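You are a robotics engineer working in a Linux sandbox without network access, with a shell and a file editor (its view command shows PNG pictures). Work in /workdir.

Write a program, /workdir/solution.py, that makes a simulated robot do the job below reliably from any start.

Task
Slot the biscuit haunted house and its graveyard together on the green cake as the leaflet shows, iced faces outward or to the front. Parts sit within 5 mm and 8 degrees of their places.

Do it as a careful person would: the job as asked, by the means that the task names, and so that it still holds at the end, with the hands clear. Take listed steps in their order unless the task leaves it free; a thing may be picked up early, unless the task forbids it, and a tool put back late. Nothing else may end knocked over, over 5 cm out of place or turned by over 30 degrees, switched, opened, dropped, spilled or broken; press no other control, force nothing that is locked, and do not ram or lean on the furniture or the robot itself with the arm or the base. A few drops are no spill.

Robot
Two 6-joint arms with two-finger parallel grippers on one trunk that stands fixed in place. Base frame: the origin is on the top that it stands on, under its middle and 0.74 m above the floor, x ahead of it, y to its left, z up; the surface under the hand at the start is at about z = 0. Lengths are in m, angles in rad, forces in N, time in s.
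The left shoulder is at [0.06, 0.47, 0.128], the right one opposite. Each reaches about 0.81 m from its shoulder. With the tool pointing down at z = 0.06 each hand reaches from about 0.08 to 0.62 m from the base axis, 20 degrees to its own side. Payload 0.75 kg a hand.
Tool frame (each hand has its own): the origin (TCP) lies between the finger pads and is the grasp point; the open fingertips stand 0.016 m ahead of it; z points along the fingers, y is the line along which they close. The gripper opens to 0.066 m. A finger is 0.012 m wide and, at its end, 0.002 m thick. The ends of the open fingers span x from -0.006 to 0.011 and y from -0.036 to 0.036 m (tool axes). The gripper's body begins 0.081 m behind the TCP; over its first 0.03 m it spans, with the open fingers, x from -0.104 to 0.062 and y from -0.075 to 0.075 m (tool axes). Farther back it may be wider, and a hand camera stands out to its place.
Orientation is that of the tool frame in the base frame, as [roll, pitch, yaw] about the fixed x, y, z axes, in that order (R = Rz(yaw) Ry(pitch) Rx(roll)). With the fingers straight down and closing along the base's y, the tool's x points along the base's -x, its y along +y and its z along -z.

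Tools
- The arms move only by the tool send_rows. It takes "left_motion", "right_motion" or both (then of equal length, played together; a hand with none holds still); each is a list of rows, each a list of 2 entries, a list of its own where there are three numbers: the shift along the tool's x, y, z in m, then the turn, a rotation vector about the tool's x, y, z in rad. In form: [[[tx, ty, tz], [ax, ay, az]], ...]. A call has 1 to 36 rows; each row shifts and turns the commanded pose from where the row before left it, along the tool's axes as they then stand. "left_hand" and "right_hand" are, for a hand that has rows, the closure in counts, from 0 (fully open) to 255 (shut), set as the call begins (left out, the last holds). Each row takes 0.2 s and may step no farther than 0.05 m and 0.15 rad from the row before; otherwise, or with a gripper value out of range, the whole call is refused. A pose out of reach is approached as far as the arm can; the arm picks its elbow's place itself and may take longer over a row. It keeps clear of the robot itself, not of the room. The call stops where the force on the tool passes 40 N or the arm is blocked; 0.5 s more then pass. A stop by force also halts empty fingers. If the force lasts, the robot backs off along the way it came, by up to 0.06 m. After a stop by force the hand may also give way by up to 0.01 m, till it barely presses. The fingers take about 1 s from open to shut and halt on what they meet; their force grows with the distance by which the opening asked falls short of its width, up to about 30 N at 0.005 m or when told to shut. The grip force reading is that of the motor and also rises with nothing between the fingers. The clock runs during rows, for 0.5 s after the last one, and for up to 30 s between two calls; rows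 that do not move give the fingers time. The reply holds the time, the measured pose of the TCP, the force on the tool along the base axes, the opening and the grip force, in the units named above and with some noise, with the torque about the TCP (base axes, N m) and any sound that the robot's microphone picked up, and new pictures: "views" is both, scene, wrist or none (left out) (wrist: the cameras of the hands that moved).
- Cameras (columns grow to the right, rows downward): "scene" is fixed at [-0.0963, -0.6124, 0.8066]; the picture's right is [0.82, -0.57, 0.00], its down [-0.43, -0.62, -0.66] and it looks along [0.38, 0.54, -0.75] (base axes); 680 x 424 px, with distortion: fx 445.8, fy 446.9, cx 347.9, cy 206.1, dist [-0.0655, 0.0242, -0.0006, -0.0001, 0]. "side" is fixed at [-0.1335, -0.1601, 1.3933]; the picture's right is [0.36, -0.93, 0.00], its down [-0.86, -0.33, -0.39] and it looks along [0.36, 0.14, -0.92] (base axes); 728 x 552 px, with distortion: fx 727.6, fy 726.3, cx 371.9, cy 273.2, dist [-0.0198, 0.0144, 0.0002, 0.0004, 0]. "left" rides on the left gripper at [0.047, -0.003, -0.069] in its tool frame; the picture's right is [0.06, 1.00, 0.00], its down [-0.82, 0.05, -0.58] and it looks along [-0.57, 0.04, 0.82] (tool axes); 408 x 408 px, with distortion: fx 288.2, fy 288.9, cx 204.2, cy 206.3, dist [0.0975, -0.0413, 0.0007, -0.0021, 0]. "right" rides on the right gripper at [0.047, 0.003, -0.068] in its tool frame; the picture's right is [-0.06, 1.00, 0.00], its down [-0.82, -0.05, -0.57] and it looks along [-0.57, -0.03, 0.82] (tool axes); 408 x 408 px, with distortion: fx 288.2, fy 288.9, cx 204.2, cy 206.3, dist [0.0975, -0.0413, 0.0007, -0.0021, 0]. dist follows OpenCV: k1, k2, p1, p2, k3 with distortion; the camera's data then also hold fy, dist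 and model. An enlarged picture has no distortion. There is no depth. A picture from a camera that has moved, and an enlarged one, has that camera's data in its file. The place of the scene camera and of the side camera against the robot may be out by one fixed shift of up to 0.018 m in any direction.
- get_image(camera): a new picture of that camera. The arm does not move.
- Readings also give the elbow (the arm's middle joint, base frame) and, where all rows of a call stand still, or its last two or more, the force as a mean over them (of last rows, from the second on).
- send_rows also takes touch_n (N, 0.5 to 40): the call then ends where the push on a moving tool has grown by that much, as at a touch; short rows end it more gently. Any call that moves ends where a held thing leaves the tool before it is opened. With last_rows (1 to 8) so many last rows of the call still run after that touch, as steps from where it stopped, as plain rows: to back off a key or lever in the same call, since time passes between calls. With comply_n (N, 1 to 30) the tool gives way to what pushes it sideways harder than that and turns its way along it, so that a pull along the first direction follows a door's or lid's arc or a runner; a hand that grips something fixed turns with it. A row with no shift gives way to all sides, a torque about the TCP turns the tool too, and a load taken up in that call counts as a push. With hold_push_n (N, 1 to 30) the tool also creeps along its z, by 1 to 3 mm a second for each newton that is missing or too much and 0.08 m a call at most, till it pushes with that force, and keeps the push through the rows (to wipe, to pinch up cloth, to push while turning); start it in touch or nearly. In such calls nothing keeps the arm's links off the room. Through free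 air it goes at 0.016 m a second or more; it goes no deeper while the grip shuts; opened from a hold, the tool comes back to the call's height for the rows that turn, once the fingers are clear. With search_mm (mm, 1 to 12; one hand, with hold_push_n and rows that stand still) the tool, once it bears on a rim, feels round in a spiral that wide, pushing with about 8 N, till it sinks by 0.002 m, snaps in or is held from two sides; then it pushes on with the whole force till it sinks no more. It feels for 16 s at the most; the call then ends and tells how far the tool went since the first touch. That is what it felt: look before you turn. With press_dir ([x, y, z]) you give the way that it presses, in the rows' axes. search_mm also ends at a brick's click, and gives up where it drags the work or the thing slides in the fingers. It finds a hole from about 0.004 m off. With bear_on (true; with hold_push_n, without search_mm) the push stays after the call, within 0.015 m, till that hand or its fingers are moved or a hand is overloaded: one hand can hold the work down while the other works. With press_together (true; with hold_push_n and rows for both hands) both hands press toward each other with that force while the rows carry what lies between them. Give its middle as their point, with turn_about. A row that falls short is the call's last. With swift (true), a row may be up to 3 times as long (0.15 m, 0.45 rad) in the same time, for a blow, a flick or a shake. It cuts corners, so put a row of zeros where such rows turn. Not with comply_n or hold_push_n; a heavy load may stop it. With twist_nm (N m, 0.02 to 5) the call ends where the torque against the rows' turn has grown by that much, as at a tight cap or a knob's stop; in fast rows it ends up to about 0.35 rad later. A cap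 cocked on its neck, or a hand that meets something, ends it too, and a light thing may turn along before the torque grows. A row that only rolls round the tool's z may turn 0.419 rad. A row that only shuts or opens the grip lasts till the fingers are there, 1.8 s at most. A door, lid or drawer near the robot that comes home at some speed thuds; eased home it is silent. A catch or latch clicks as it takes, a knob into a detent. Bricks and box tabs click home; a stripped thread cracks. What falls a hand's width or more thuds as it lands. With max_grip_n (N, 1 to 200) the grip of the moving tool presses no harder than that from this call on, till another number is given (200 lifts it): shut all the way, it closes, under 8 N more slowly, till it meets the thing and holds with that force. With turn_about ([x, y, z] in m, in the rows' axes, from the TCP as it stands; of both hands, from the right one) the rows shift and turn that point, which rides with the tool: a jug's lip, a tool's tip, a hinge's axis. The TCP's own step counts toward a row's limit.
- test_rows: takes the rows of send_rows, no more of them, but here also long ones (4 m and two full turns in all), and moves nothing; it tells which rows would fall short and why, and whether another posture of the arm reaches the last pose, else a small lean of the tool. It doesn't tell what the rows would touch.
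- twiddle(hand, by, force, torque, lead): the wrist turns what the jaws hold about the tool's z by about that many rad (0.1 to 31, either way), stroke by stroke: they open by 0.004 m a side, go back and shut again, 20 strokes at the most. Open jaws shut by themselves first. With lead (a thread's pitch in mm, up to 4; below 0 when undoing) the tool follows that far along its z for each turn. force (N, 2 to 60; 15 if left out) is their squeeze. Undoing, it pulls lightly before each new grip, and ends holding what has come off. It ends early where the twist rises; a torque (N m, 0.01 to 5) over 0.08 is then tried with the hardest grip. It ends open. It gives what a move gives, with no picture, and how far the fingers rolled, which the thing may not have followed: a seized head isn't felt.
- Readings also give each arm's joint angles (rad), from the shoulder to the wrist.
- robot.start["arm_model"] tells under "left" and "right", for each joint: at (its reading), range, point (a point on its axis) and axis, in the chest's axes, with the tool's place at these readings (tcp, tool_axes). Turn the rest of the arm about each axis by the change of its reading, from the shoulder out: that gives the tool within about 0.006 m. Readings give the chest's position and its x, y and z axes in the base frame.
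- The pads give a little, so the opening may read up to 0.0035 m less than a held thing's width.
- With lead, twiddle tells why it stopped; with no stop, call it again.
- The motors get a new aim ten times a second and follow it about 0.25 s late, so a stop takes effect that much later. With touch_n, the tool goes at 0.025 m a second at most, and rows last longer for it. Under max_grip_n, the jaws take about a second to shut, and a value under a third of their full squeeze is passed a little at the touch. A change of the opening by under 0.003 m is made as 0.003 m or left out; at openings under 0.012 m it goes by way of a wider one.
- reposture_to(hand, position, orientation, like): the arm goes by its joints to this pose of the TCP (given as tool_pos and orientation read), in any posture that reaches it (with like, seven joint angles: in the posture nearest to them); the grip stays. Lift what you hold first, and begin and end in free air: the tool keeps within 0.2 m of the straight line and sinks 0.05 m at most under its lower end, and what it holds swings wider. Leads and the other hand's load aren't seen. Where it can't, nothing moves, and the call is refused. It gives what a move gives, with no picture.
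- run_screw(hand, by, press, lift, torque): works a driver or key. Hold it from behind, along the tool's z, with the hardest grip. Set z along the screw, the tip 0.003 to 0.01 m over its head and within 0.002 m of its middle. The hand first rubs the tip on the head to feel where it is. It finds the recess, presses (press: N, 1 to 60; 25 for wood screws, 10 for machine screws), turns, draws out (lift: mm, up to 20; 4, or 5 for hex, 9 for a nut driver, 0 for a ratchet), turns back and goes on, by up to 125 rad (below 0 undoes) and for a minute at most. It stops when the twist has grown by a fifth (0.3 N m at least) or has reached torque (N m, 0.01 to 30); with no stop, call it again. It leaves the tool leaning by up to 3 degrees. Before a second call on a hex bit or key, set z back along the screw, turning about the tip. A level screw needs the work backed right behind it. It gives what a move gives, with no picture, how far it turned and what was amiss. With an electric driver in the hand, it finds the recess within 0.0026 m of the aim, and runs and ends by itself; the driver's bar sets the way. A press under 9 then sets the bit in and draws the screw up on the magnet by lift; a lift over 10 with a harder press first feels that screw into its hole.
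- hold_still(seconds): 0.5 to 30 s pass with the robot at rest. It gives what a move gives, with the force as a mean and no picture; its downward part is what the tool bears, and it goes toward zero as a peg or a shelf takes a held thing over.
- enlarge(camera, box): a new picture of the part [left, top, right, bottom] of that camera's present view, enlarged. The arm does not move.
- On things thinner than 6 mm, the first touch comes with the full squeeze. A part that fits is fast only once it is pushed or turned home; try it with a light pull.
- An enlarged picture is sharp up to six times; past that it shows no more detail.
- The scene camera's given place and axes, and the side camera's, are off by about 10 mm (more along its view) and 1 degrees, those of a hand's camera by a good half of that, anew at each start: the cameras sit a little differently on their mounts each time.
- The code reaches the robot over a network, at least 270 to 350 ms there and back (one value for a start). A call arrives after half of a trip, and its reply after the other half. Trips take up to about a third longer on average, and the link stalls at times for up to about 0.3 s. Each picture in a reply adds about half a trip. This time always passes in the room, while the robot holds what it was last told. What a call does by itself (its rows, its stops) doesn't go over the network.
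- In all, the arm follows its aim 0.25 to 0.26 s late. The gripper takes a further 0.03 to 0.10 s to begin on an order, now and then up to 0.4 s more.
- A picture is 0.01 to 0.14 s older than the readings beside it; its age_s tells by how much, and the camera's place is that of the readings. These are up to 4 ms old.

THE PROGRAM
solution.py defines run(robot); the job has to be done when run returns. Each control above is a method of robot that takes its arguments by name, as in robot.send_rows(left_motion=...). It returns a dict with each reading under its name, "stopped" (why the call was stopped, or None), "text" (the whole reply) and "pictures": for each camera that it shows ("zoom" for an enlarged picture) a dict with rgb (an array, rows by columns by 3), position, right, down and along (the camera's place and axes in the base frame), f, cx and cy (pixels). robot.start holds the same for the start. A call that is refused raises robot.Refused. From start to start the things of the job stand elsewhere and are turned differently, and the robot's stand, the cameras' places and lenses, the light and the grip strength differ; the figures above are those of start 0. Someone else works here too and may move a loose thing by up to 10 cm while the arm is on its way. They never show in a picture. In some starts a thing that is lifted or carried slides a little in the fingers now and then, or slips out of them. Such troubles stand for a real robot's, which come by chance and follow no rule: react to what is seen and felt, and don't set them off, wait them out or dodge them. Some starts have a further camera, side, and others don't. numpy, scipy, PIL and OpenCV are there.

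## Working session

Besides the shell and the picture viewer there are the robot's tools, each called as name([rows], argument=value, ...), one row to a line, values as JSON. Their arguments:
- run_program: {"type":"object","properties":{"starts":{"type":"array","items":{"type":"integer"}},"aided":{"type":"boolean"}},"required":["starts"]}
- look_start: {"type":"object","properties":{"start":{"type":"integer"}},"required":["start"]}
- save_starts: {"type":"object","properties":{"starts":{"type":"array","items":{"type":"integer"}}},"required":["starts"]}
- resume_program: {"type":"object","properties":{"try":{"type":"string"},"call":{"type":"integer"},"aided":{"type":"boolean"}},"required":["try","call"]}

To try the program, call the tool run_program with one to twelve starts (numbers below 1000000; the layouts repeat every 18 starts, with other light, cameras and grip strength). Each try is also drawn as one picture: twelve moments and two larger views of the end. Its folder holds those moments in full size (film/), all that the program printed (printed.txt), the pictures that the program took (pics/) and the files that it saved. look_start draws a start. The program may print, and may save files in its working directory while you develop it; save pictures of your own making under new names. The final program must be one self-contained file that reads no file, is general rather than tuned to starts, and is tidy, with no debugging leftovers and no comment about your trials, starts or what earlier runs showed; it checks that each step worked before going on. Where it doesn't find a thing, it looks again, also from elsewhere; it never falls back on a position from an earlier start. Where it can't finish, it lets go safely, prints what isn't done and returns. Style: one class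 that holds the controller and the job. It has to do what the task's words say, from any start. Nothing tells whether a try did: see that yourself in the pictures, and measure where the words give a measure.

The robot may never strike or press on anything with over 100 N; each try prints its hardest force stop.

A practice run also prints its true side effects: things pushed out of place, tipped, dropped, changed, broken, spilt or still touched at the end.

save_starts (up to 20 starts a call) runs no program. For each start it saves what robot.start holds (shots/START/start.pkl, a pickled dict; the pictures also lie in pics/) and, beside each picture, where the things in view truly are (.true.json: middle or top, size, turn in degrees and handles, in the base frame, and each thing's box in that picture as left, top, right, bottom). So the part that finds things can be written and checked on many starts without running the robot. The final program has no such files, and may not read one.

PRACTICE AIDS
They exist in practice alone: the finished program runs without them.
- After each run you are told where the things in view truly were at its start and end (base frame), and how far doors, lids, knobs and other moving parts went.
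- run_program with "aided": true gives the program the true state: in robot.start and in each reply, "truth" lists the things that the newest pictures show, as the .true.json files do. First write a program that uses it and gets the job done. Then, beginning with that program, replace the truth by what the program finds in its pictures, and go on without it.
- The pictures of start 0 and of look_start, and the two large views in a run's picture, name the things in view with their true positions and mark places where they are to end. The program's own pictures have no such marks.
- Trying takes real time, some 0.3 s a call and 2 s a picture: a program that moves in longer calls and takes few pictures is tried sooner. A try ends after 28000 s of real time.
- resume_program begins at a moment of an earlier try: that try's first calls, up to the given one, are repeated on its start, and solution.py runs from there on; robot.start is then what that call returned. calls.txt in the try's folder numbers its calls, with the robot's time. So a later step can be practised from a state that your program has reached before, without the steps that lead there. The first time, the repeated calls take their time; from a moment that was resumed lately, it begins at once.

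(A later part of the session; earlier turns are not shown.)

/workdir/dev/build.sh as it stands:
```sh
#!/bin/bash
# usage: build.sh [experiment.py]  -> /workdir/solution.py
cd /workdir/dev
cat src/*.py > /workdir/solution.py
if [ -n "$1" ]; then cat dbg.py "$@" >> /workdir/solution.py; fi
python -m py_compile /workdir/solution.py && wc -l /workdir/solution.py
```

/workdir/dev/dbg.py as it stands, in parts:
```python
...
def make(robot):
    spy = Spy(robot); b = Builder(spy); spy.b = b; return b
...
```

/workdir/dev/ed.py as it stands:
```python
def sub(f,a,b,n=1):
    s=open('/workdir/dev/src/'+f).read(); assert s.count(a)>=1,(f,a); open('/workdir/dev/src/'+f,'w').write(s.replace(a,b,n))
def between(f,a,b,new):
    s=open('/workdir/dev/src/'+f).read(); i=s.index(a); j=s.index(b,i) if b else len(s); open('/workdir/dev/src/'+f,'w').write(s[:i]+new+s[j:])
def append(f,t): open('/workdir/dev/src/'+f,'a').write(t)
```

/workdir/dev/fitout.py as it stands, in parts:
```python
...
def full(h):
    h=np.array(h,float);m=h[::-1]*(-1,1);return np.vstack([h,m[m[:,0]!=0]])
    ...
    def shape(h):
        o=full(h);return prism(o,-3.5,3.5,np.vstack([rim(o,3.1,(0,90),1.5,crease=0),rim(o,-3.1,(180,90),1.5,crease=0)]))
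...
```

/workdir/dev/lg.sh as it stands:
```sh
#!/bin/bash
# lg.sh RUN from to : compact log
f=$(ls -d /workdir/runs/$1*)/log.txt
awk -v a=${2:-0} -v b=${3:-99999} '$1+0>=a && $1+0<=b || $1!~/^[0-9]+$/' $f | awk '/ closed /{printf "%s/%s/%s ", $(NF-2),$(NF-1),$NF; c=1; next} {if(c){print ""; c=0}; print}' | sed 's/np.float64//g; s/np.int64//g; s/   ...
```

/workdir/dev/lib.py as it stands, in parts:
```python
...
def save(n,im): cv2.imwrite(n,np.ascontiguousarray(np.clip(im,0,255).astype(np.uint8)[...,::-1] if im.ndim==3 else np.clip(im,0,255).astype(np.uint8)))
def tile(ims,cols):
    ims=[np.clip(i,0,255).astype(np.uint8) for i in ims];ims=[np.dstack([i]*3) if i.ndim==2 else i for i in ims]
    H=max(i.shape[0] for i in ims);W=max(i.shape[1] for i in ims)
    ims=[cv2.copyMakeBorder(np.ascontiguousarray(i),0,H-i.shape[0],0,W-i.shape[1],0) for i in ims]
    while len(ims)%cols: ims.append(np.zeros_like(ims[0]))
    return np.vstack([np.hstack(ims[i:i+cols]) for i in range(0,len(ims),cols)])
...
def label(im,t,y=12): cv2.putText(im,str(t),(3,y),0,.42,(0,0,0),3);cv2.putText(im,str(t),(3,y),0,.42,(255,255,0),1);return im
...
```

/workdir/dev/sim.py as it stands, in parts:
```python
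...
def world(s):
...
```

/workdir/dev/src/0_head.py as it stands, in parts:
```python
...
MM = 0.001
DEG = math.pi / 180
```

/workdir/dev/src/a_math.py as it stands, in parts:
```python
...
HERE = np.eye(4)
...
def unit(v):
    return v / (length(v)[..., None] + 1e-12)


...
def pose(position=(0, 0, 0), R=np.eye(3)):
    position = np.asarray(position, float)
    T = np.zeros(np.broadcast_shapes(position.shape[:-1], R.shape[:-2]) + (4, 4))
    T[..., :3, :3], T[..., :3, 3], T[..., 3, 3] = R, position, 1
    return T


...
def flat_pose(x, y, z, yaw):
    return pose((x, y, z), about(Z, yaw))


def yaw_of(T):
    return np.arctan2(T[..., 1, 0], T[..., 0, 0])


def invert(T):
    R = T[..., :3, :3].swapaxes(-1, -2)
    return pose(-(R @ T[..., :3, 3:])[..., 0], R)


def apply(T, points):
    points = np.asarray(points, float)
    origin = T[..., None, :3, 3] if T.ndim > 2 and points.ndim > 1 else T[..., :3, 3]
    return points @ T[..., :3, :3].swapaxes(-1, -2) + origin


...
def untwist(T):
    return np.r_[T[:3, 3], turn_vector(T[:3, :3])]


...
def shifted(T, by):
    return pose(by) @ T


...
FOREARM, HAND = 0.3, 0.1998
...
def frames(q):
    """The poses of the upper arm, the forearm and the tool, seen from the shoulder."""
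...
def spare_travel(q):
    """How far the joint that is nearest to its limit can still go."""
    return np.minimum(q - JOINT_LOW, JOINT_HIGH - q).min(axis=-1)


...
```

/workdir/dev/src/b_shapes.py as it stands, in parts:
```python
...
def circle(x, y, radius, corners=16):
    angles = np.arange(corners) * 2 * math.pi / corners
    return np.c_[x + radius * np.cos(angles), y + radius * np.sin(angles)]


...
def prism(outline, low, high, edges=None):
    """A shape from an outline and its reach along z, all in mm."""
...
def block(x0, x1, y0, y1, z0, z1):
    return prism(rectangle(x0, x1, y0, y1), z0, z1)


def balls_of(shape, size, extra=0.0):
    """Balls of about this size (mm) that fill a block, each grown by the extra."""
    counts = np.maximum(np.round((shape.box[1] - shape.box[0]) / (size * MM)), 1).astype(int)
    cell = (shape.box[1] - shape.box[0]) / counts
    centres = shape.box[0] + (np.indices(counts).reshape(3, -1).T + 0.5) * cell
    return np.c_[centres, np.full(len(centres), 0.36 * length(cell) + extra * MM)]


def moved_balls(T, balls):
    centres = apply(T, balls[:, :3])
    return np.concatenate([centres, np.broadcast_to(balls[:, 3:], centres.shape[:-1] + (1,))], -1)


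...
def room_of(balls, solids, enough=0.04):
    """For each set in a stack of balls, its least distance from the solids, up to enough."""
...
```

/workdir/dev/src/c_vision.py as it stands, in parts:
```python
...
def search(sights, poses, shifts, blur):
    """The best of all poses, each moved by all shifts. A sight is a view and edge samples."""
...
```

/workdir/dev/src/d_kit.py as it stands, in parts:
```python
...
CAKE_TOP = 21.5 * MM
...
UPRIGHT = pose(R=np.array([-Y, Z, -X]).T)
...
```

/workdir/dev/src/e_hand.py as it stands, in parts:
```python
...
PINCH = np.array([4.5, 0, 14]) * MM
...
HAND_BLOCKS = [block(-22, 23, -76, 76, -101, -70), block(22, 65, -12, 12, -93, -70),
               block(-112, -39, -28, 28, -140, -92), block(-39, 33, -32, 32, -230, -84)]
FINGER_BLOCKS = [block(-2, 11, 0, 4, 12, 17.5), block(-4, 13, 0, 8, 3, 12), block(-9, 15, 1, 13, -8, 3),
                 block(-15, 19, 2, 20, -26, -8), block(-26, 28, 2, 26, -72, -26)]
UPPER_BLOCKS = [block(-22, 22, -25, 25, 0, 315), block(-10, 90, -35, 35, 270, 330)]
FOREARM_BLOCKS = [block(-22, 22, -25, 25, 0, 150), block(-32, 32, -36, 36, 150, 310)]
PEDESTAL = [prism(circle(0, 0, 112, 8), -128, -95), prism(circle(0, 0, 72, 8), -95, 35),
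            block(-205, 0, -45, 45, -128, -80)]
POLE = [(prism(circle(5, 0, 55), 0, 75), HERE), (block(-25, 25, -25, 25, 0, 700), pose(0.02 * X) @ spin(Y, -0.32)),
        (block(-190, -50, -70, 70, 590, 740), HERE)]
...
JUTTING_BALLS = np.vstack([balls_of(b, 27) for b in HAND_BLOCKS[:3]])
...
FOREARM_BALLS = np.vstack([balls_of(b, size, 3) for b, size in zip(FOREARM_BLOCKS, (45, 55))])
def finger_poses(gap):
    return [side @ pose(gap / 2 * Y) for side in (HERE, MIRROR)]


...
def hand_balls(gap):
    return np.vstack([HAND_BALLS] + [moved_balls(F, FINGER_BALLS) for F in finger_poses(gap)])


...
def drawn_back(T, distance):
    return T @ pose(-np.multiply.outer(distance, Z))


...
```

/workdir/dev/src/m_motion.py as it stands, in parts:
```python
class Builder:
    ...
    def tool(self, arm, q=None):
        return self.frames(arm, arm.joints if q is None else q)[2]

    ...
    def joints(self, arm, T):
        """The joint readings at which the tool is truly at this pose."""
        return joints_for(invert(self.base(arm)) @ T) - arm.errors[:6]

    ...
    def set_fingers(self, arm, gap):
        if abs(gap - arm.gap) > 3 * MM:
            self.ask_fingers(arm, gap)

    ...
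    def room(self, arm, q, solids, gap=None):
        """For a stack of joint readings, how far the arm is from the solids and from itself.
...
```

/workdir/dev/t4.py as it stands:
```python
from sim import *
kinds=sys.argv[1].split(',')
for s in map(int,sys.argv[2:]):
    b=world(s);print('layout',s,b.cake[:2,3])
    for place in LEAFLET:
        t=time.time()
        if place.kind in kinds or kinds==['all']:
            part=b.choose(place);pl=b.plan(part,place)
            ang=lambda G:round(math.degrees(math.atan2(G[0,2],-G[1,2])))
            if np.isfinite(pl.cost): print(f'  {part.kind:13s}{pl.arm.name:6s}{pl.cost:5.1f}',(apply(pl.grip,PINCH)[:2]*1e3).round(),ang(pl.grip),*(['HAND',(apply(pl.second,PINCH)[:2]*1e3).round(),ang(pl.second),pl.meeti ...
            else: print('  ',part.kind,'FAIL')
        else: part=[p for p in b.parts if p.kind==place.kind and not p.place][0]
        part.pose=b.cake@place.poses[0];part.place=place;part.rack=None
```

```bash
cd /workdir/dev; for s in 70 63 54; do echo "--- $s"; ./lg.sh 045_start$s | sed -n '/===== ghost/,$p' | grep -v "true up" | head -16 | cut -c1-200; done; echo; ./lg.sh 045_start57 | grep -B6 -A3 -m1 "out of reach" | cut -c1-200; grep -rh "out of reach" ../runs/0[0-3]*/printed.txt | cut -c1-250 | sort | uniq -c | sort -rn | head -5
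```

```text
--- 70
678 ===== ghost
678 plan ghost 5.517 left [-7.86 50.32 0. ] [ 0.92 -0.4 0. ]
679 travel left [[292, 262, 181], [205, 463, 79]]
682 rack left 0.89 73 [-1.08 0.74 0. 0. 0. 6.61]
682 fit ghost [(0.91)] 56 [ 0.09 0.08 0.56 -0.8 -0.23 -0.06]
685 settled left 3 [ 1.48 -2.94 0.72 -45.1 -31.61 60.07]
686 stop left out of reach [(21.5, 0.1), (44.5, 0.1)]
686 TROUBLE ghost the left arm stopped: out of reach
687 plan ghost 5.158 left [-8.68 53.06 0. ] [ 0.92 -0.39 0. ]
687 travel left [[204, 462, 81]]
689 rack left 0.9 73 [-0.09 0.42 0. 0. 0. 1.43]
689 fit ghost [(0.92)] 56 [ 0.06 0.05 0.52 -0.79 -0.16 -0.04]
690 stop left out of reach [(21.5, 0.0), (44.5, 0.0)]
690 TROUBLE ghost the left arm stopped: out of reach
690 plan ghost 5.988 left [-6.87 49.67 0. ] [ 0.92 -0.4 0. ]
690 travel left [[204, 462, 79]]
--- 63
731 ===== ghost
731 plan ghost 2.664 left [-7.08 48.68 0. ] [ 0.9 -0.44 0. ]
732 travel left [[307, 296, 137], [219, 322, 156], [225, 325, 80]]
734 stop left out of reach [(22.3, 0.0), (43.6, 0.0)]
734 TROUBLE ghost the left arm stopped: out of reach
734 plan ghost 2.635 left [-8.9 49.01 0. ] [ 0.9 -0.44 0. ]
734 travel left [[156, 358, 89], [225, 326, 79]]
735 stop left out of reach [(22.3, 0.0), (43.6, 0.1)]
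735 TROUBLE ghost the left arm stopped: out of reach
735 plan ghost 3.222 left [-6.02 54.39 0. ] [ 0.91 -0.4 0. ]
735 travel left [[225, 324, 83]]
736 stop left out of reach [(22.3, 0.1), (43.6, 0.0)]
736 TROUBLE ghost the left arm stopped: out of reach
736 plan ghost 3.145 left [-8.96 50.18 0. ] [ 0.87 -0.49 0. ]
736 travel left [[225, 324, 83]]
737 stop left out of reach [(22.3, 0.0), (43.6, 0.1)]
--- 54
953 ===== ghost
953 plan ghost 2.686 left [-7.13 47.2 0. ] [ 0.89 -0.46 0. ]
954 travel left [[260, 117, 123], [134, 358, 100], [216, 332, 63], [207, 304, 79]]
956 stop left out of reach [(21.6, 0.0), (44.4, 0.2)]
956 TROUBLE ghost the left arm stopped: out of reach
956 plan ghost 3.067 left [-9.11 46.06 0. ] [ 0.86 -0.52 0. ]
956 travel left [[168, 334, 106], [207, 303, 80]]
957 stop left out of reach [(21.6, 0.1), (44.4, 0.1)]
957 TROUBLE ghost the left arm stopped: out of reach
957 plan ghost 3.044 left [-7.54 45.52 0. ] [ 0.88 -0.48 0. ]
957 travel left [[150, 345, 80], [207, 304, 79]]
958 stop left out of reach [(21.6, 0.1), (44.4, 0.2)]
958 TROUBLE ghost the left arm stopped: out of reach
958 plan ghost 2.918 left [-9.39 46.51 0. ] [ 0.87 -0.5 0. ]
958 travel left [[178, 336, 84], [207, 304, 79]]
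959 stop left out of reach [(21.6, 0.0), (44.4, 0.2)]

611 choose [[0.8, 13.1], [0.2, 13.1]]
611 plan gravestone 13.243 left handover [ 7.94 46.63 0. ] [-0.63 -0.78 0. ]
612 travel left [[281, 53, 204], [257, 335, 163], [185, 400, 83]]
615 rack left 0.87 75 [ 0.22 0.75 0. 0. 0. -0.02]
615 fit gravestone [(0.88)] 30 [ 0.1 -0.01 0.23 -0.22 -0.14 -0.01]
615 settled left 0 [ 1.36 0.81 -0.47 -3.35 0.75 7.79]
619 stop left out of reach [(20.8, 0.1), (65.60000000000001, 0.1)]
619 TROUBLE gravestone the left arm stopped: out of reach
620 choose [[0.8, 13.0], [0.2, 13.6]]
620 plan gravestone 13.451 left handover [ 7.89 48.88 0. ] [-0.62 -0.78 0. ]
      1     raise RuntimeError(f"the {arm.name} arm stopped: {reply['stopped'] or 'out of reach'}")
```

```bash
cd /workdir/dev; cat > x11.py <<'E'
def rows_to(b, arm, qs):
    poses = frames(np.array([arm.joints] + list(qs)))[2]
    return [untwist(step).round(7).reshape(2, 3).tolist() for step in invert(poses[:-1]) @ poses[1:]]
def run(robot):
    b = make(robot); arm = b.left
    b.scene = b.cake = flat_pose(.38, .095, CAKE_TOP, 0)
    for foot, yaw, at, way in (((.226, .276), -2, (-7, 48.7), (.9, -.44)), ((.209, .414), -2, (-7.9, 50.3), (.92, -.4)), ((.189, .442), -14, (7.9, 46.6), (-.63, -.78))):
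        T = flat_pose(*foot, .006, yaw * DEG) @ UPRIGHT
        for sign in (1, -1):
            z = unit(np.array([*way, 0])); y = sign * Z
            G = pose(np.array([*at, 0]) * MM, np.array([np.cross(y, z), y, z]).T) @ pose(-PINCH)
            q0, q1 = b.joints(arm, drawn_back(T @ G, .06)), b.joints(arm, T @ G)
            if spare_travel(q1) < 0: continue
            print(foot, sign, q0, q1, b.room(arm, np.array([q0, q1]), [], .022) * 1e3)
            qs = list(np.linspace(arm.joints, q0, 25)[1:]) + list(np.linspace(q0, q1, 7)[1:])
            print('   ', robot.test_rows(left_motion=rows_to(b, arm, qs))['text'][:700].replace('\n', ' | '))
E
./build.sh x11.py
```

```text
1887 /workdir/solution.py
```

run_program(starts=[9])

```text
start 9: the program ran to its end; ended at 2 s after 6 calls; force stops 0; side effects: none; picture: runs/046_start9/film.png
truly, at the start (base frame, m): gingerbread house front middle [0.449, 0.362, 0.078], turned -92.0 degrees; gingerbread side wall middle [0.3, 0.428, 0.047], turned -92.0 degrees; gingerbread side wall middle [0.297, 0.305, 0.047], turned -92.0 degrees; split tree biscuit middle [0.375, 0.424, 0.057], turned -92.0 degrees; pointed tree biscuit middle [0.372, 0.304, 0.055], turned -92.0 degrees; ghost biscuit middle [0.226, 0.276, 0.041], turned -92.0 degrees; gravestone biscuit middle [0.231, 0.464, 0.035], turned -92.0 degrees; gravestone biscuit middle [0.23, 0.402, 0.035], turned -92.0 degrees; gravestone biscuit middle [0.228, 0.34, 0.035], turned -92.0 degrees; plain gingerbread gable middle [0.402, -0.39, 0.078], turned -112.0 degrees; bat biscuit middle [0.249, -0.328, 0.041], turned -112.0 degrees; roof biscuit middle [0.3, -0.349, 0.053], turned -112.0 degrees; roof biscuit middle [0.351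, -0.37, 0.053], turned -112.0 degrees; sugar pumpkin middle [0.164, -0.022, 0.023], turned -71.0 degrees; fence biscuit middle [0.23, -0.229, 0.032], turned -112.0 degrees; fence biscuit middle [0.195, -0.315, 0.032], turned -112.0 degrees
truly, at the end (base frame, m): gingerbread house front middle [0.449, 0.362, 0.078], turned -92.0 degrees; gingerbread side wall middle [0.3, 0.428, 0.047], turned -92.0 degrees; gingerbread side wall middle [0.297, 0.305, 0.047], turned -92.0 degrees; split tree biscuit middle [0.375, 0.424, 0.057], turned -92.0 degrees; pointed tree biscuit middle [0.372, 0.304, 0.055], turned -92.0 degrees; ghost biscuit middle [0.226, 0.276, 0.041], turned -92.0 degrees; gravestone biscuit middle [0.231, 0.464, 0.035], turned -92.0 degrees; gravestone biscuit middle [0.23, 0.402, 0.035], turned -92.0 degrees; gravestone biscuit middle [0.228, 0.34, 0.035], turned -92.0 degrees; plain gingerbread gable middle [0.402, -0.39, 0.078], turned -112.0 degrees; bat biscuit middle [0.249, -0.328, 0.041], turned -112.0 degrees; roof biscuit middle [0.3, -0.349, 0.053], turned -112.0 degrees; roof biscuit middle [0.351, -0.37, 0.053], turned -112.0 degrees; sugar pumpkin middle [0.164, -0.022, 0.023], turned -71.0 degrees; fence biscuit middle [0.23, -0.229, 0.032], turned -112.0 degrees; fence biscuit middle [0.195, -0.315, 0.032], turned -112.0 degrees
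(0.226, 0.276) 1 [ 0.33 -0.07  2.7  -1.03  1.35 -0.49] [ 0.04  0.03  2.76 -1.34  1.17 -0.38] [20. 20.]
    every row is in reach
(0.226, 0.276) -1 [ 0.31 -0.12  2.7  -1.04  1.36  2.61] [ 0.02 -0.01  2.75 -1.34  1.17  2.71] [20. 20.]
    every row is in reach
(0.209, 0.414) 1 [ 0.91  0.14  2.45 -0.57  1.62 -0.31] [ 0.76  0.15  2.61 -0.7   1.45 -0.27] [20.   10.22]
    left hand would fall short: row 24, 25, 26, 27, 28, 29, 30 (row 24: the arm would meet the robot's body; short by 0.004 m and 0.052 rad; no clear posture reaches the last pose from here; it does with the tool turned by [-0.367, 0.157, -0.349] rad about the base axes)
(0.209, 0.414) -1 [ 0.9   0.11  2.45 -0.57  1.64  2.81] [ 0.75  0.11  2.61 -0.71  1.47  2.85] [8.   8.84]
    left hand would fall short: row 24, 25, 26, 27, 28, 29, 30 (row 24: the arm would meet the robot's body; short by 0.004 m and 0.07 rad; no clear posture reaches the last pose from here; it does with the tool turned by [0.017, 0.209, -0.489] rad about the base axes)
(0.189, 0.442) 1 [-1.16 -0.31  2.46  0.39  1.56 -2.61] [-1.04 -0.28  2.63  0.47  1.34 -2.61] [18.36 -3.64]
    left hand would fall short: row 26, 27, 28, 29, 30 (row 26: the arm would meet the robot's body; short by 0.006 m and 0.0 rad; no clear posture reaches the last pose from here)
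(0.189, 0.442) -1 [-1.18 -0.28  2.45  0.38  1.55  0.51] [-1.07 -0.24  2.62  0.46  1.32  0.51] [20.    1.31]
    left hand would fall short: row 26, 27, 28, 29, 30 (row 26: the arm would meet the robot's body; short by 0.009 m and 0.0 rad; no clear posture reaches the last pose from here)
```

```bash
cd /workdir/dev; cat > x11.py <<'E'
def rows_to(b, arm, qs):
    poses = frames(np.array([arm.joints] + list(qs)))[2]
    return [untwist(step).round(7).reshape(2, 3).tolist() for step in invert(poses[:-1]) @ poses[1:]]
def run(robot):
    b = make(robot); rng = np.random.default_rng(int(abs(b.left.joints[0]) * 1e4)); out = []; t0 = time.time()
    while time.time() - t0 < 400:
        arm = b.arms[len(out) % 2]
        q = rng.uniform((-1.5, -.8, 1.2, -2.4, .25, -3), (1.5, 1.1, 3.05, 2.4, 2.19, 3), (3000, 6))
        T = b.tool(arm, q); q = q[(T[:, 2, 3] > .02) & (T[:, 2, 3] < .4) & (T[:, 0, 3] > 0) & (T[:, 2, 2] < .3) & (T[:, 1, 3] * arm.side < .65)]
        r = b.room(arm, q, [], .022); q = q[(r < .015) & (r > -.02)]
        for q1 in q[:6]:
            qs = arm.joints + np.r_[np.linspace(0, .6, 11)[1:], np.linspace(.6, 1, 27)[1:]][:, None] * (q1 - arm.joints)
            try: text = robot.test_rows(**{arm.name + '_motion': rows_to(b, arm, qs)})['text']
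            except Exception as e: text = 'ERR ' + str(e)
            out.append((arm.name, qs, text))
        out.append(None)
    pickle.dump([o for o in out if o], open('probe.pkl', 'wb')); print(len(out))
E
./build.sh x11.py
```

```text
1888 /workdir/solution.py
```

run_program(starts=[9])

```text
start 9: the program ran to its end; ended at 495 s after 1548 calls; force stops 0; side effects: none; picture: runs/047_start9/film.png
truly, at the start (base frame, m): gingerbread house front middle [0.449, 0.362, 0.078], turned -92.0 degrees; gingerbread side wall middle [0.3, 0.428, 0.047], turned -92.0 degrees; gingerbread side wall middle [0.297, 0.305, 0.047], turned -92.0 degrees; split tree biscuit middle [0.375, 0.424, 0.057], turned -92.0 degrees; pointed tree biscuit middle [0.372, 0.304, 0.055], turned -92.0 degrees; ghost biscuit middle [0.226, 0.276, 0.041], turned -92.0 degrees; gravestone biscuit middle [0.231, 0.464, 0.035], turned -92.0 degrees; gravestone biscuit middle [0.23, 0.402, 0.035], turned -92.0 degrees; gravestone biscuit middle [0.228, 0.34, 0.035], turned -92.0 degrees; plain gingerbread gable middle [0.402, -0.39, 0.078], turned -112.0 degrees; bat biscuit middle [0.249, -0.328, 0.041], turned -112.0 degrees; roof biscuit middle [0.3, -0.349, 0.053], turned -112.0 degrees; roof biscuit middle [0.351, -0.37, 0.053], turned -112.0 degrees; sugar pumpkin middle [0.164, -0.022, 0.023], turned -71.0 degrees; fence biscuit middle [0.23, -0.229, 0.032], turned -112.0 degrees; fence biscuit middle [0.195, -0.315, 0.032], turned -112.0 degrees
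truly, at the end (base frame, m): gingerbread house front middle [0.449, 0.362, 0.078], turned -92.0 degrees; gingerbread side wall middle [0.3, 0.428, 0.047], turned -92.0 degrees; gingerbread side wall middle [0.297, 0.305, 0.047], turned -92.0 degrees; split tree biscuit middle [0.375, 0.424, 0.057], turned -92.0 degrees; pointed tree biscuit middle [0.372, 0.304, 0.055], turned -92.0 degrees; ghost biscuit middle [0.226, 0.276, 0.041], turned -92.0 degrees; gravestone biscuit middle [0.231, 0.464, 0.035], turned -92.0 degrees; gravestone biscuit middle [0.23, 0.402, 0.035], turned -92.0 degrees; gravestone biscuit middle [0.228, 0.34, 0.035], turned -92.0 degrees; plain gingerbread gable middle [0.402, -0.39, 0.078], turned -112.0 degrees; bat biscuit middle [0.249, -0.328, 0.041], turned -112.0 degrees; roof biscuit middle [0.3, -0.349, 0.053], turned -112.0 degrees; roof biscuit middle [0.351, -0.37, 0.053], turned -112.0 degrees; sugar pumpkin middle [0.164, -0.022, 0.023], turned -71.0 degrees; fence biscuit middle [0.23, -0.229, 0.032], turned -112.0 degrees; fence biscuit middle [0.195, -0.315, 0.032], turned -112.0 degrees
1806
```

```bash
cd /workdir/dev; cp ../runs/047_start9/probe.pkl .; cat > t13.py <<'E'
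from sim import *
from collections import Counter
b=world(9);D=pickle.load(open('probe.pkl','rb'))
C=Counter();P=[]
for name,qs,text in D:
    m=re.search(r'\(row (\d+): ([^;]*); short by ([\d.]+) m and ([\d.]+)',text)
    C[m[2] if m else text[:50]]+=1
    P.append((name,qs,int(m[1])-1 if m else 36,m[2] if m else ''))
print(C)
def parts(arm,q):
    upper,fore,tool=b.frames(arm,q);balls=hand_balls(.066);hand=moved_balls(tool,balls)
    ped=[room_of(hand,[(p,pose(arm.shoulder))],.06) for p in PEDESTAL]
    up=[room_of(moved_balls(invert(upper)@tool,balls),[(p,HERE)],.06) for p in UPPER_BLOCKS[:1]]
    fo=room_of(moved_balls(invert(fore)@tool,JUTTING_BALLS),[(FOREARM_BLOCKS[1],HERE)],.06)
    po=room_of(hand,POLE,.06)
    fp=room_of(moved_balls(fore,FOREARM_BALLS),[(p,pose(arm.shoulder)) for p in PEDESTAL],.06)
    return np.array(ped+up+[fo,po,fp]).T*1e3
if __name__=='__main__':
  R=[]
  for name,qs,k,why in P:
    arm=getattr(b,name)
    if k<36 and k>10: R.append((why,parts(arm,qs[k:k+1])[0],qs[k]))
  for why in set(r[0] for r in R):
    A=np.array([r[1] for r in R if r[0]==why]);print(why,len(A))
    for j in range(A.shape[1]):
        s=A[A.argmin(1)==j,j]
        if len(s): print('  nearest',['ped0','ped1','ped2','upper','fore','pole','fore-ped'][j],len(s),np.percentile(s,[0,10,50,90,100]))
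E
python t13.py
```

```text
Counter({'every row is in reach': 1126, "the arm would meet the robot's body": 422})
the arm would meet the robot's body 422
  nearest ped0 138 [-22.64 -10.71   6.09  20.    31.33]
  nearest ped1 237 [-28.89 -18.12   3.25  21.55  32.05]
  nearest upper 8 [-10.41  -6.91  -1.65  10.08  14.69]
  nearest fore 38 [-21.91  -3.22  15.59  26.64  33.12]
  nearest fore-ped 1 [-9.93 -9.93 -9.93 -9.93 -9.93]
```

```bash
cd /workdir/dev; cat > t14.py <<'E'
from t13 import *
free=np.vstack([qs[max(10,0):max(k-1,0)] for n,qs,k,w in P]);hit=np.array([qs[k] for n,qs,k,w in P if 10<k<36])
print(free.shape,hit.shape)
def pts(bl,s=8):
    a=[np.linspace(lo,hi,2+int((hi-lo)/s/MM)) for lo,hi in bl.box.T];return np.stack(np.meshgrid(*a),-1).reshape(-1,3)
groups=[pts(x) for x in HAND_BLOCKS]+[np.vstack([apply(F,pts(x)) for x in FINGER_BLOCKS for F in finger_poses(.066)])]
ims=[]
T=frames(free[::3])[2]
for g in groups:
    p=apply(T,g[::3]).reshape(-1,3)*1e3;r=np.hypot(p[:,0],p[:,1]);k=(r<200)&(p[:,2]<120)
    im=np.full((320,250),255,np.uint8);im[(np.clip(150-p[k,2],0,319)).astype(int),r[k].astype(int)]=0
    im=np.dstack([im]*3)
    for x in range(0,250,50): im[:,x]=(0,200,255)
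    for z in range(0,320,50): im[z,:]=(0,200,255) if z!=150 else (255,0,0)
    ims.append(im)
for z0,z1 in ((-130,-100),(-100,-70),(-70,-40),(-40,0),(0,50)):
    p=apply(T,np.vstack(groups)[::3]).reshape(-1,3)*1e3;k=(p[:,2]>z0)&(p[:,2]<z1)&(abs(p[:,:2]).max(1)<159)&(p[:,0]>-89)
    im=np.full((320,250,3),255,np.uint8);im[(160+p[k,1]).astype(int),(90+p[k,0]).astype(int)]=0
    im[160]=im[:,90]=(255,0,0);im[60]=im[260]=im[:,190]=(0,200,255);ims.append(label(im,(z0,z1)))
save('/tmp/a.png',tile(ims,5))
E
python t14.py
```

```text
Counter({'every row is in reach': 1126, "the arm would meet the robot's body": 422})
(36688, 6) (422, 6)
```

View /tmp/a.png

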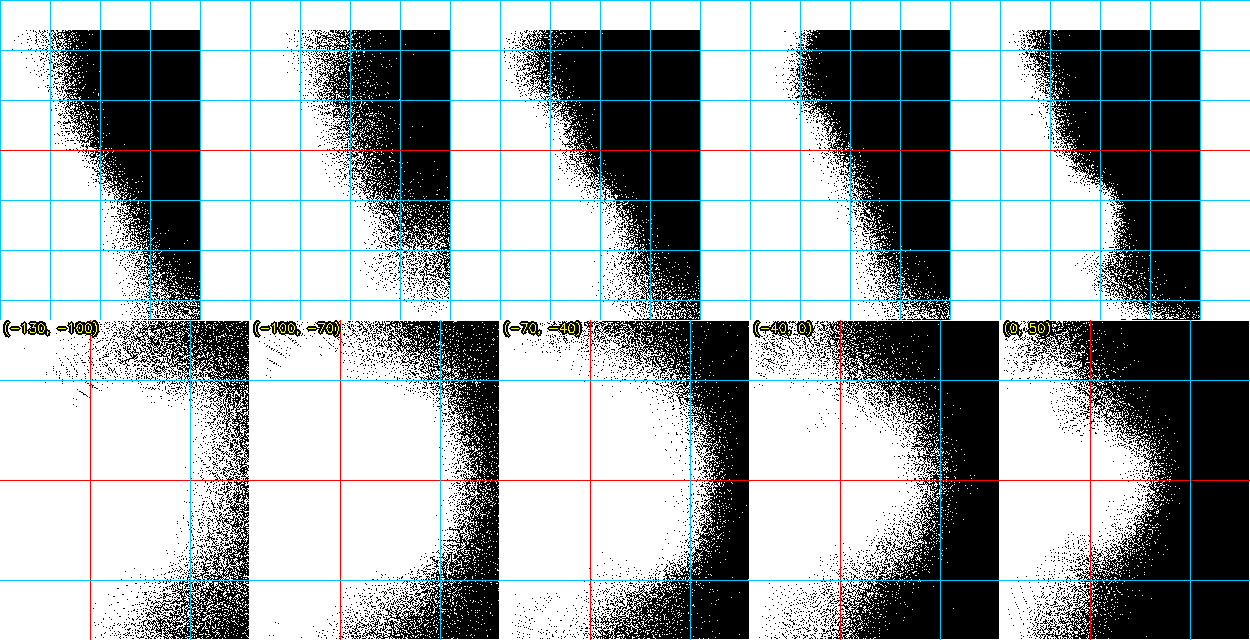

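```bash
cd /workdir/dev; cat > t15.py <<'E'
from t13 import *
from scipy.optimize import minimize
free=np.array([qs[j] for n,qs,k,w in P for j in ((k-1,k-2,k-4) if k<36 else (35,)) if j>5]);hit=np.array([qs[k] for n,qs,k,w in P if 10<k<36])
B=hand_balls(.066)
def balls(q): 
    h=moved_balls(frames(q)[2],B)*1e3;return h
F,H=balls(free),balls(hit)
def near(h): 
    d=np.hypot(np.hypot(h[...,0],h[...,1]),h[...,2]+50)-h[...,3];i=np.argsort(d,1)[:,:60];return np.take_along_axis(h,i[...,None],1),i
(F,_),(H,HI)=near(F),near(H)
def box(d): return np.linalg.norm(np.maximum(d,0),axis=-1)+np.minimum(d.max(-1),0)
def gaps(h,x):
    r=np.hypot(h[...,0],h[...,1])
    return np.min([box(np.stack([r-x[2*k],h[...,2]-x[2*k+1]],-1)) for k in range(len(x)//2)],0)-h[...,3]
for x0 in ([112,-95,72,35],[110,-45,72,35],[110,-50,85,-20,60,35]):
  def f(x): return np.mean(np.logaddexp(0,gaps(H,x).min(1)/3))*3+np.mean(np.logaddexp(0,-gaps(F,x).min(1)/3))
  x=minimize(f,x0,method='Powell',options=dict(maxfev=400)).x
  g=gaps(H,x);print(np.round(x),'hit',np.percentile(g.min(1),[5,25,50,75,90,97,100]),'free',np.percentile(gaps(F,x).min(1),[0,3,10,25,50]))
o=np.argsort(-g.min(1))[:25];A=parts(b.left,hit[o])
for k,a in zip(o,A): print(round(g[k].min()),(B[HI[k,g[k].argmin()]]*1e3).round(),H[k,g[k].argmin(),:3].round(),a[3:].round(),hit[k])
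E
python t15.py
```

```text
Counter({'every row is in reach': 1126, "the arm would meet the robot's body": 422})
[112. -41.  53.  61.] hit [-27.42 -17.74 -10.93  -4.9   -1.09   1.87   9.98] free [-42.98 -20.14 -12.47  -3.96   6.1 ]
[112. -41.  53.  61.] hit [-27.42 -17.72 -10.92  -4.88  -1.09   1.87   9.99] free [-42.99 -20.14 -12.47  -3.95   6.1 ]
[112. -42.  64.   6.  50.  63.] hit [-26.77 -16.78 -10.53  -4.83  -1.05   1.26  12.96] free [-43.   -19.33 -11.83  -3.65   5.93]
13 [-3. 40. -3.  7.] [ 60. -37.  46.] [17. 34. 60. 60.] [ 0.04  0.11  2.46 -0.4   2.02 -0.93]
7 [  9. -40.  -3.   7.] [  4. -60.  73.] [21. 16. 60. 60.] [-0.04 -0.55  2.51 -0.47  1.99  1.77]
4 [ -6.  44. -17.  11.] [  1. -64.  61.] [22. 24. 60. 60.] [-0.8  -0.22  2.49 -0.28  1.9  -1.72]
3 [-11.  63. -86.  22.] [ 86. -73. -17.] [60. 35. 60. 60.] [-0.52 -0.4   2.69 -0.3   0.77 -1.48]
3 [ 11. -44. -17.  11.] [ 61. -21.  61.] [21. 23. 60. 60.] [-1.11 -0.22  2.49  0.54  2.03  0.29]
3 [ 0. 35. 15.  3.] [105.  52. -49.] [60. 32. 60. 60.] [ 0.79  0.28  2.25 -0.19  1.66 -1.49]
3 [-11.  63. -86.  22.] [-19.  71.  68.] [28. -9. 60. 38.] [ 0.41 -0.6   2.83  1.21  1.89 -2.79]
3 [ 11.  44. -17.  11.] [58. 12. 73.] [24. 18. 60. 60.] [-0.82 -0.41  2.5   0.42  1.93 -1.66]
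2 [ 9. 37.  8.  5.] [111. -42. -46.] [60. 26. 60. 60.] [ 0.23 -0.13  2.46 -0.47  1.66  0.75]
2 [ -6.  44. -17.  11.] [13. 50. 76.] [-1. 21. 60. 60.] [ 1.33 -0.22  2.43 -0.28  2.14 -0.61]
2 [  0. -35.  15.   3.] [ -13. -112.  -37.] [60.  9. 60. 60.] [-1.28  0.    2.34 -0.35  1.8  -2.65]
2 [  9. -35.  15.   3.] [106.  48. -61.] [60. 24. 60. 60.] [ 0.05 -0.07  2.41  0.29  1.69 -1.17]
1 [  0. -35.  15.   3.] [  2.  97. -37.] [60. 32. 60. 60.] [ 1.3  -0.21  2.43  0.27  1.66 -0.12]
1 [ 15.  47. -38.  15.] [108.  68. -46.] [60. 49. 60. 55.] [ 0.69 -0.72  2.79 -0.32  0.73 -0.65]
1 [  0. -37.   8.   5.] [ 93. -72. -41.] [60. 36. 60. 60.] [-1.33 -0.29  2.52  0.26  1.38  2.08]
1 [ 15.  47. -38.  15.] [ 13. -65.  53.] [17. 27. 60. 60.] [-0.58 -0.2   2.58 -0.61  1.95 -0.27]
1 [-100.  -14. -128.   21.] [ 52. -49.  48.] [25. 24. 60. 21.] [ 0.66 -0.58  2.89 -1.39  1.33 -2.44]
1 [-100.  -14. -104.   21.] [ 75. -41. -13.] [26. 16. 60. 60.] [-0.85  0.07  2.62 -0.6   1.98 -1.54]
1 [ -6.  44. -17.  11.] [41. 61. 13.] [14. 30. 60. 60.] [ 1.23  0.1   2.45 -0.37  2.   -0.18]
0 [ 9. 35. 15.  3.] [103. -50. -64.] [60. 29. 60. 60.] [-0.71 -0.11  2.42  0.05  1.37 -0.81]
0 [ 9. 35. 15.  3.] [ 79.  84. -68.] [60. 11. 60. 60.] [ 0.7   0.62  2.15  0.17  1.82 -1.98]
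0 [ 9. 35. 15.  3.] [ 72.  89. -53.] [60. 36. 60. 60.] [ 0.84  0.62  2.15 -0.11  1.91 -0.48]
0 [ -3. -40.  -3.   7.] [53. 22. 31.] [21.  6. 60. 60.] [ 1.26 -0.44  2.51 -0.33  2.14 -1.93]
0 [  9. -40.  -3.   7.] [ 96.  68. -37.] [60. 41. 60. 60.] [ 0.22 -0.33  2.5   0.37  1.34  0.57]
0 [  0. -35.  15.   3.] [ 95. -65. -64.] [60. 33. 60. 60.] [-0.44  0.55  2.17  0.07  1.98 -0.36]
```

```bash
cd /workdir/dev; cat >> t15.py <<'E'
n=[len(balls_of(b,s)) for b,s in zip(HAND_BLOCKS,(27,23,26,36))];grp=np.repeat(np.arange(5),n+[len(B)-sum(n)])
x=[112,-42,62,60];g=gaps(H,x);w=grp[HI[np.arange(len(g)),g.argmin(1)]]
for k in range(5):
    if (w==k).any(): print(k,(w==k).sum(),np.percentile(g.min(1)[w==k],[5,25,50,75,90,100]))
E
python t15.py | tail -5; python - <<'E'
from ed import *
between('e_hand.py','PEDESTAL =','POLE =','''PEDESTAL = [prism(circle(0, 0, 112), -128, -42), prism(circle(0, 0, 62), -42, 60), block(-205, 0, -45, 45, -128, -80)]
''')
E
cat > pl.sh <<'E'
#!/bin/bash
(timeout 560 python t4.py $1 0 1 2 3 4 5 6 7 8 > /tmp/p1.txt 2>&1 &  timeout 560 python t4.py $1 9 10 11 12 13 14 15 16 17 > /tmp/p2.txt 2>&1; wait); cat /tmp/p1.txt /tmp/p2.txt | awk '/^layout/{printf "\n%s: ",$2;next}{s=substr($0,3,4) ":" substr($0,16,1) int(substr($0,22,5)); if($0~/HAND/) s=s "H"; if($0~/FAIL/) s=substr($0,4,6) "FAIL"; printf "%s ",s}'
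E
chmod +x pl.sh; ./pl.sh gravestone,ghost,fence,pumpkin
```

```text
0 82 [-26.33 -16.81 -11.68  -7.79  -4.     3.74]
1 26 [-24.79 -17.88 -12.64  -9.79  -5.63  -3.  ]
2 70 [-30.21 -22.52 -17.43 -12.4   -8.97  -2.99]
3 48 [-36.53 -27.53 -23.71 -19.55 -14.5   -7.48]
4 196 [-24.49 -12.38  -7.38  -2.64  -0.29   5.05]

0: grav:l8H grav:l1 grav:l2 pump:r1 ghos:l3 fenc:l3 fenc:r1 
1: grav:l0 grav:l0 grav:l0 pump:r1 ghos:l4 fenc:l3 fenc:r1 
2: gravesFAIL grav:l0 grav:l0 pump:r2 ghost FAIL fenc:l1 fenc:r2 
3: grav:l3 grav:l9H gravesFAIL pump:r1 ghos:l13H fenc:l3 fenc:r1 
4: grav:l0 grav:l0 grav:l0 pump:r1 ghos:l3 fenc:l2 fenc:r1 
5: grav:l1 grav:l0 grav:l0 pump:r1 ghos:l2 fenc:l3 fenc:r1 
6: grav:l12H grav:l0 grav:l0 pump:r1 ghos:l4 fenc:l2 fenc:r1 
7: grav:l1 grav:l12H grav:l0 pump:r1 ghos:l3 fenc:r10H fenc:r1 
8: grav:l0 grav:l0 grav:l0 pump:r7H ghos:l4 fenc:l2 fenc:r1 
9: grav:l7 grav:l0 grav:l0 pump:l1 ghos:l3 fenc:r10H fenc:r1 
10: grav:l13H grav:l0 grav:l0 pump:r1 ghos:l3 fenc:r9H fenc:r1 
11: grav:l0 grav:l0 grav:l0 pump:r1 ghos:l3 fenc:l2 fenc:r1 
12: grav:l0 grav:l2 gravesFAIL pump:r1 ghos:l13H fenc:l3 fenc:r1 
13: grav:l0 grav:l0 grav:l0 pump:r2 ghos:l3 fenc:l1 fenc:r2 
14: grav:l0 grav:l2 grav:l0 pump:r2 ghos:l13H fenc:l2 fenc:r1 
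15: grav:l0 grav:l16H gravesFAIL pump:l1 ghos:l13H fenc:l2 fenc:r2 
16: grav:l0 grav:l0 grav:l0 pump:r13H ghos:l6 fenc:l1 fenc:r2 
17: grav:l0 grav:l0 grav:l0 pump:r1 ghos:l2 fenc:r10H fenc:r1 
```

```bash
cd /workdir/dev; cat > t16.py <<'E'
from sim import *
out=[]
for s in range(18):
    b=world(s);L=[p for p in b.parts if p.kind in('gravestone','ghost')];R=[p for p in b.parts if p.kind=='fence']
    print(s,'yaw',round(yaw_of(b.racks['left'])/DEG),[tuple(((p.pose[:2,3]-b.left.shoulder[:2])*1e3).round().astype(int).tolist()) for p in L],[tuple(((p.pose[:2,3]-b.right.shoulder[:2])*1e3).round().astype(int).tolist()) for p in R],b.left.shoulder)
E
python t16.py
```

```text
0 yaw -1 [(154, -25), (153, -87), (152, -149), (150, -213)] [(170, 235), (170, 142)] [0.06 0.47 0.13]
1 yaw -8 [(162, 26), (153, -35), (144, -97), (135, -160)] [(237, 252), (235, 159)] [0.06 0.47 0.13]
2 yaw -5 [(144, 154), (139, 93), (133, 31), (128, -33)] [(57, 347), (62, 255)] [0.06 0.47 0.13]
3 yaw -14 [(144, 31), (129, -29), (114, -90), (98, -152)] [(188, 243), (193, 150)] [0.06 0.47 0.13]
4 yaw 0 [(160, -15), (160, -77), (160, -139), (160, -203)] [(170, 285), (170, 192)] [0.06 0.47 0.13]
5 yaw 4 [(183, -14), (187, -76), (191, -138), (196, -202)] [(147, 220), (152, 127)] [0.06 0.47 0.13]
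6 yaw 1 [(144, -7), (146, -69), (147, -131), (148, -195)] [(170, 285), (170, 192)] [0.06 0.47 0.13]
7 yaw 6 [(138, -26), (145, -88), (151, -149), (158, -213)] [(237, 203), (235, 110)] [0.06 0.47 0.13]
8 yaw -3 [(168, 113), (164, 51), (161, -11), (158, -75)] [(88, 335), (111, 245)] [0.06 0.47 0.13]
9 yaw -2 [(172, -4), (170, -66), (168, -128), (166, -192)] [(170, 241), (135, 155)] [0.06 0.47 0.13]
10 yaw 9 [(138, -24), (148, -85), (157, -147), (167, -210)] [(190, 193), (195, 101)] [0.06 0.47 0.13]
11 yaw 2 [(158, 4), (160, -58), (162, -120), (164, -184)] [(167, 304), (162, 212)] [0.06 0.47 0.13]
12 yaw -6 [(142, 34), (136, -28), (129, -89), (123, -153)] [(141, 224), (154, 131)] [0.06 0.47 0.13]
13 yaw 7 [(145, 122), (152, 60), (160, -1), (168, -65)] [(170, 385), (170, 292)] [0.06 0.47 0.13]
14 yaw 1 [(142, 83), (143, 21), (144, -41), (146, -105)] [(109, 330), (108, 237)] [0.06 0.47 0.13]
15 yaw 3 [(122, 100), (126, 38), (129, -24), (132, -88)] [(185, 354), (182, 261)] [0.06 0.47 0.13]
16 yaw -2 [(157, 131), (155, 69), (152, 7), (150, -57)] [(156, 400), (151, 308)] [0.06 0.47 0.13]
17 yaw 3 [(185, -21), (189, -82), (192, -144), (195, -208)] [(165, 198), (157, 105)] [0.06 0.47 0.13]
```

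```bash
cd /workdir/dev; cat > x11.py <<'E'
def rows_to(b, arm, qs):
    poses = frames(np.array([arm.joints] + list(qs)))[2]
    return [untwist(step).round(7).reshape(2, 3).tolist() for step in invert(poses[:-1]) @ poses[1:]]
def run(robot):
    b = make(robot); arm = b.left; b.set_fingers(arm, .022); out = []
    for foot, yaw in (((129, -29), -14), ((126, 38), 3), ((129, -24), 3), ((136, -28), -6), ((144, -7), 1)):
        T = flat_pose(*(arm.shoulder[:2] + np.array(foot) * MM), .006, yaw * DEG) @ UPRIGHT
        for sign in (1, -1):
            line = ''
            for a in range(-90, 91, 10):
                z = np.array([math.sin(a * DEG), -math.cos(a * DEG), 0]); y = sign * Z
                G = pose(np.array([0, 48, 0]) * MM, np.array([np.cross(y, z), y, z]).T) @ pose(-PINCH)
                q0, q1 = b.joints(arm, shifted(T @ G, .08 * X)), b.joints(arm, T @ G)
                if spare_travel(q1) < 0: line += '   J'; continue
                qs = list(np.linspace(arm.joints, q0, 17)[1:]) + [b.joints(arm, shifted(T @ G, d * X)) for d in np.arange(.032, -.0061, -.002)]
                try: text = robot.test_rows(left_motion=rows_to(b, arm, qs))['text']
                except Exception: line += '   E'; continue
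                m = re.search(r'\(row (\d+)', text); line += '%4s' % ('ok' if not m else 32 - 2 * (int(m[1]) - 17) if int(m[1]) > 16 else 'X')
                out.append(('left', np.array(qs), text))
            print(foot, '%2d' % sign, line)
    pickle.dump(out, open('probe.pkl', 'wb'))
E
./build.sh x11.py
```

```text
1891 /workdir/solution.py
```

run_program(starts=[9])

```text
start 9: the program ran to its end; ended at 60 s after 185 calls; force stops 0; side effects: none; picture: runs/048_start9/film.png
truly, at the start (base frame, m): gingerbread house front middle [0.449, 0.362, 0.078], turned -92.0 degrees; gingerbread side wall middle [0.3, 0.428, 0.047], turned -92.0 degrees; gingerbread side wall middle [0.297, 0.305, 0.047], turned -92.0 degrees; split tree biscuit middle [0.375, 0.424, 0.057], turned -92.0 degrees; pointed tree biscuit middle [0.372, 0.304, 0.055], turned -92.0 degrees; ghost biscuit middle [0.226, 0.276, 0.041], turned -92.0 degrees; gravestone biscuit middle [0.231, 0.464, 0.035], turned -92.0 degrees; gravestone biscuit middle [0.23, 0.402, 0.035], turned -92.0 degrees; gravestone biscuit middle [0.228, 0.34, 0.035], turned -92.0 degrees; plain gingerbread gable middle [0.402, -0.39, 0.078], turned -112.0 degrees; bat biscuit middle [0.249, -0.328, 0.041], turned -112.0 degrees; roof biscuit middle [0.3, -0.349, 0.053], turned -112.0 degrees; roof biscuit middle [0.351, -0.37, 0.053], turned -112.0 degrees; sugar pumpkin middle [0.164, -0.022, 0.023], turned -71.0 degrees; fence biscuit middle [0.23, -0.229, 0.032], turned -112.0 degrees; fence biscuit middle [0.195, -0.315, 0.032], turned -112.0 degrees
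truly, at the end (base frame, m): gingerbread house front middle [0.449, 0.362, 0.078], turned -92.0 degrees; gingerbread side wall middle [0.3, 0.428, 0.047], turned -92.0 degrees; gingerbread side wall middle [0.297, 0.305, 0.047], turned -92.0 degrees; split tree biscuit middle [0.375, 0.424, 0.057], turned -92.0 degrees; pointed tree biscuit middle [0.372, 0.304, 0.055], turned -92.0 degrees; ghost biscuit middle [0.226, 0.276, 0.041], turned -92.0 degrees; gravestone biscuit middle [0.231, 0.464, 0.035], turned -92.0 degrees; gravestone biscuit middle [0.23, 0.402, 0.035], turned -92.0 degrees; gravestone biscuit middle [0.228, 0.34, 0.035], turned -92.0 degrees; plain gingerbread gable middle [0.402, -0.39, 0.078], turned -112.0 degrees; bat biscuit middle [0.249, -0.328, 0.041], turned -112.0 degrees; roof biscuit middle [0.3, -0.349, 0.053], turned -112.0 degrees; roof biscuit middle [0.351, -0.37, 0.053], turned -112.0 degrees; sugar pumpkin middle [0.164, -0.022, 0.023], turned -71.0 degrees; fence biscuit middle [0.23, -0.229, 0.032], turned -112.0 degrees; fence biscuit middle [0.195, -0.315, 0.032], turned -112.0 degrees
(129, -29)  1    J  12  ok  ok  ok  ok  ok  ok  ok  ok  ok  ok  ok  ok  ok  ok  ok  ok  ok
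(129, -29) -1   ok  ok  ok  ok  ok  ok  ok  ok  ok  ok  ok  ok  ok  ok  ok  10  14  14   J
(126, 38)  1    J  32  32  ok  ok  ok  ok  ok  ok  ok  ok  ok  ok  ok  ok  ok  ok  -2  -4
(126, 38) -1   32  32  32  32  ok  ok  ok  ok  ok  ok  ok  ok  ok  ok  ok   2   0  -2  -4
(129, -24)  1   ok  -6  ok  ok  ok  ok  ok  ok  ok  ok  ok  ok  ok  ok  ok  32  32  32  32
(129, -24) -1   ok  ok  ok  ok  ok  ok  ok  ok  ok  ok  ok  ok  ok  ok  ok  18  32  32   J
(136, -28)  1   ok  ok  ok  ok  ok  ok  ok  ok  ok  ok  ok  ok  ok  ok  ok  ok  ok  ok  22
(136, -28) -1   ok  ok  ok  ok  ok  ok  ok  ok  ok  ok  ok  ok  ok  ok  ok  18  24  26   J
(144, -7)  1   ok  ok  ok  ok  ok  ok  ok  ok  ok  ok  ok  ok  ok  ok  ok  ok  ok  18  16
(144, -7) -1   ok  ok  ok  ok  ok  ok  ok  ok  ok  ok  ok  ok  ok  ok  ok  16  18  20   J
```

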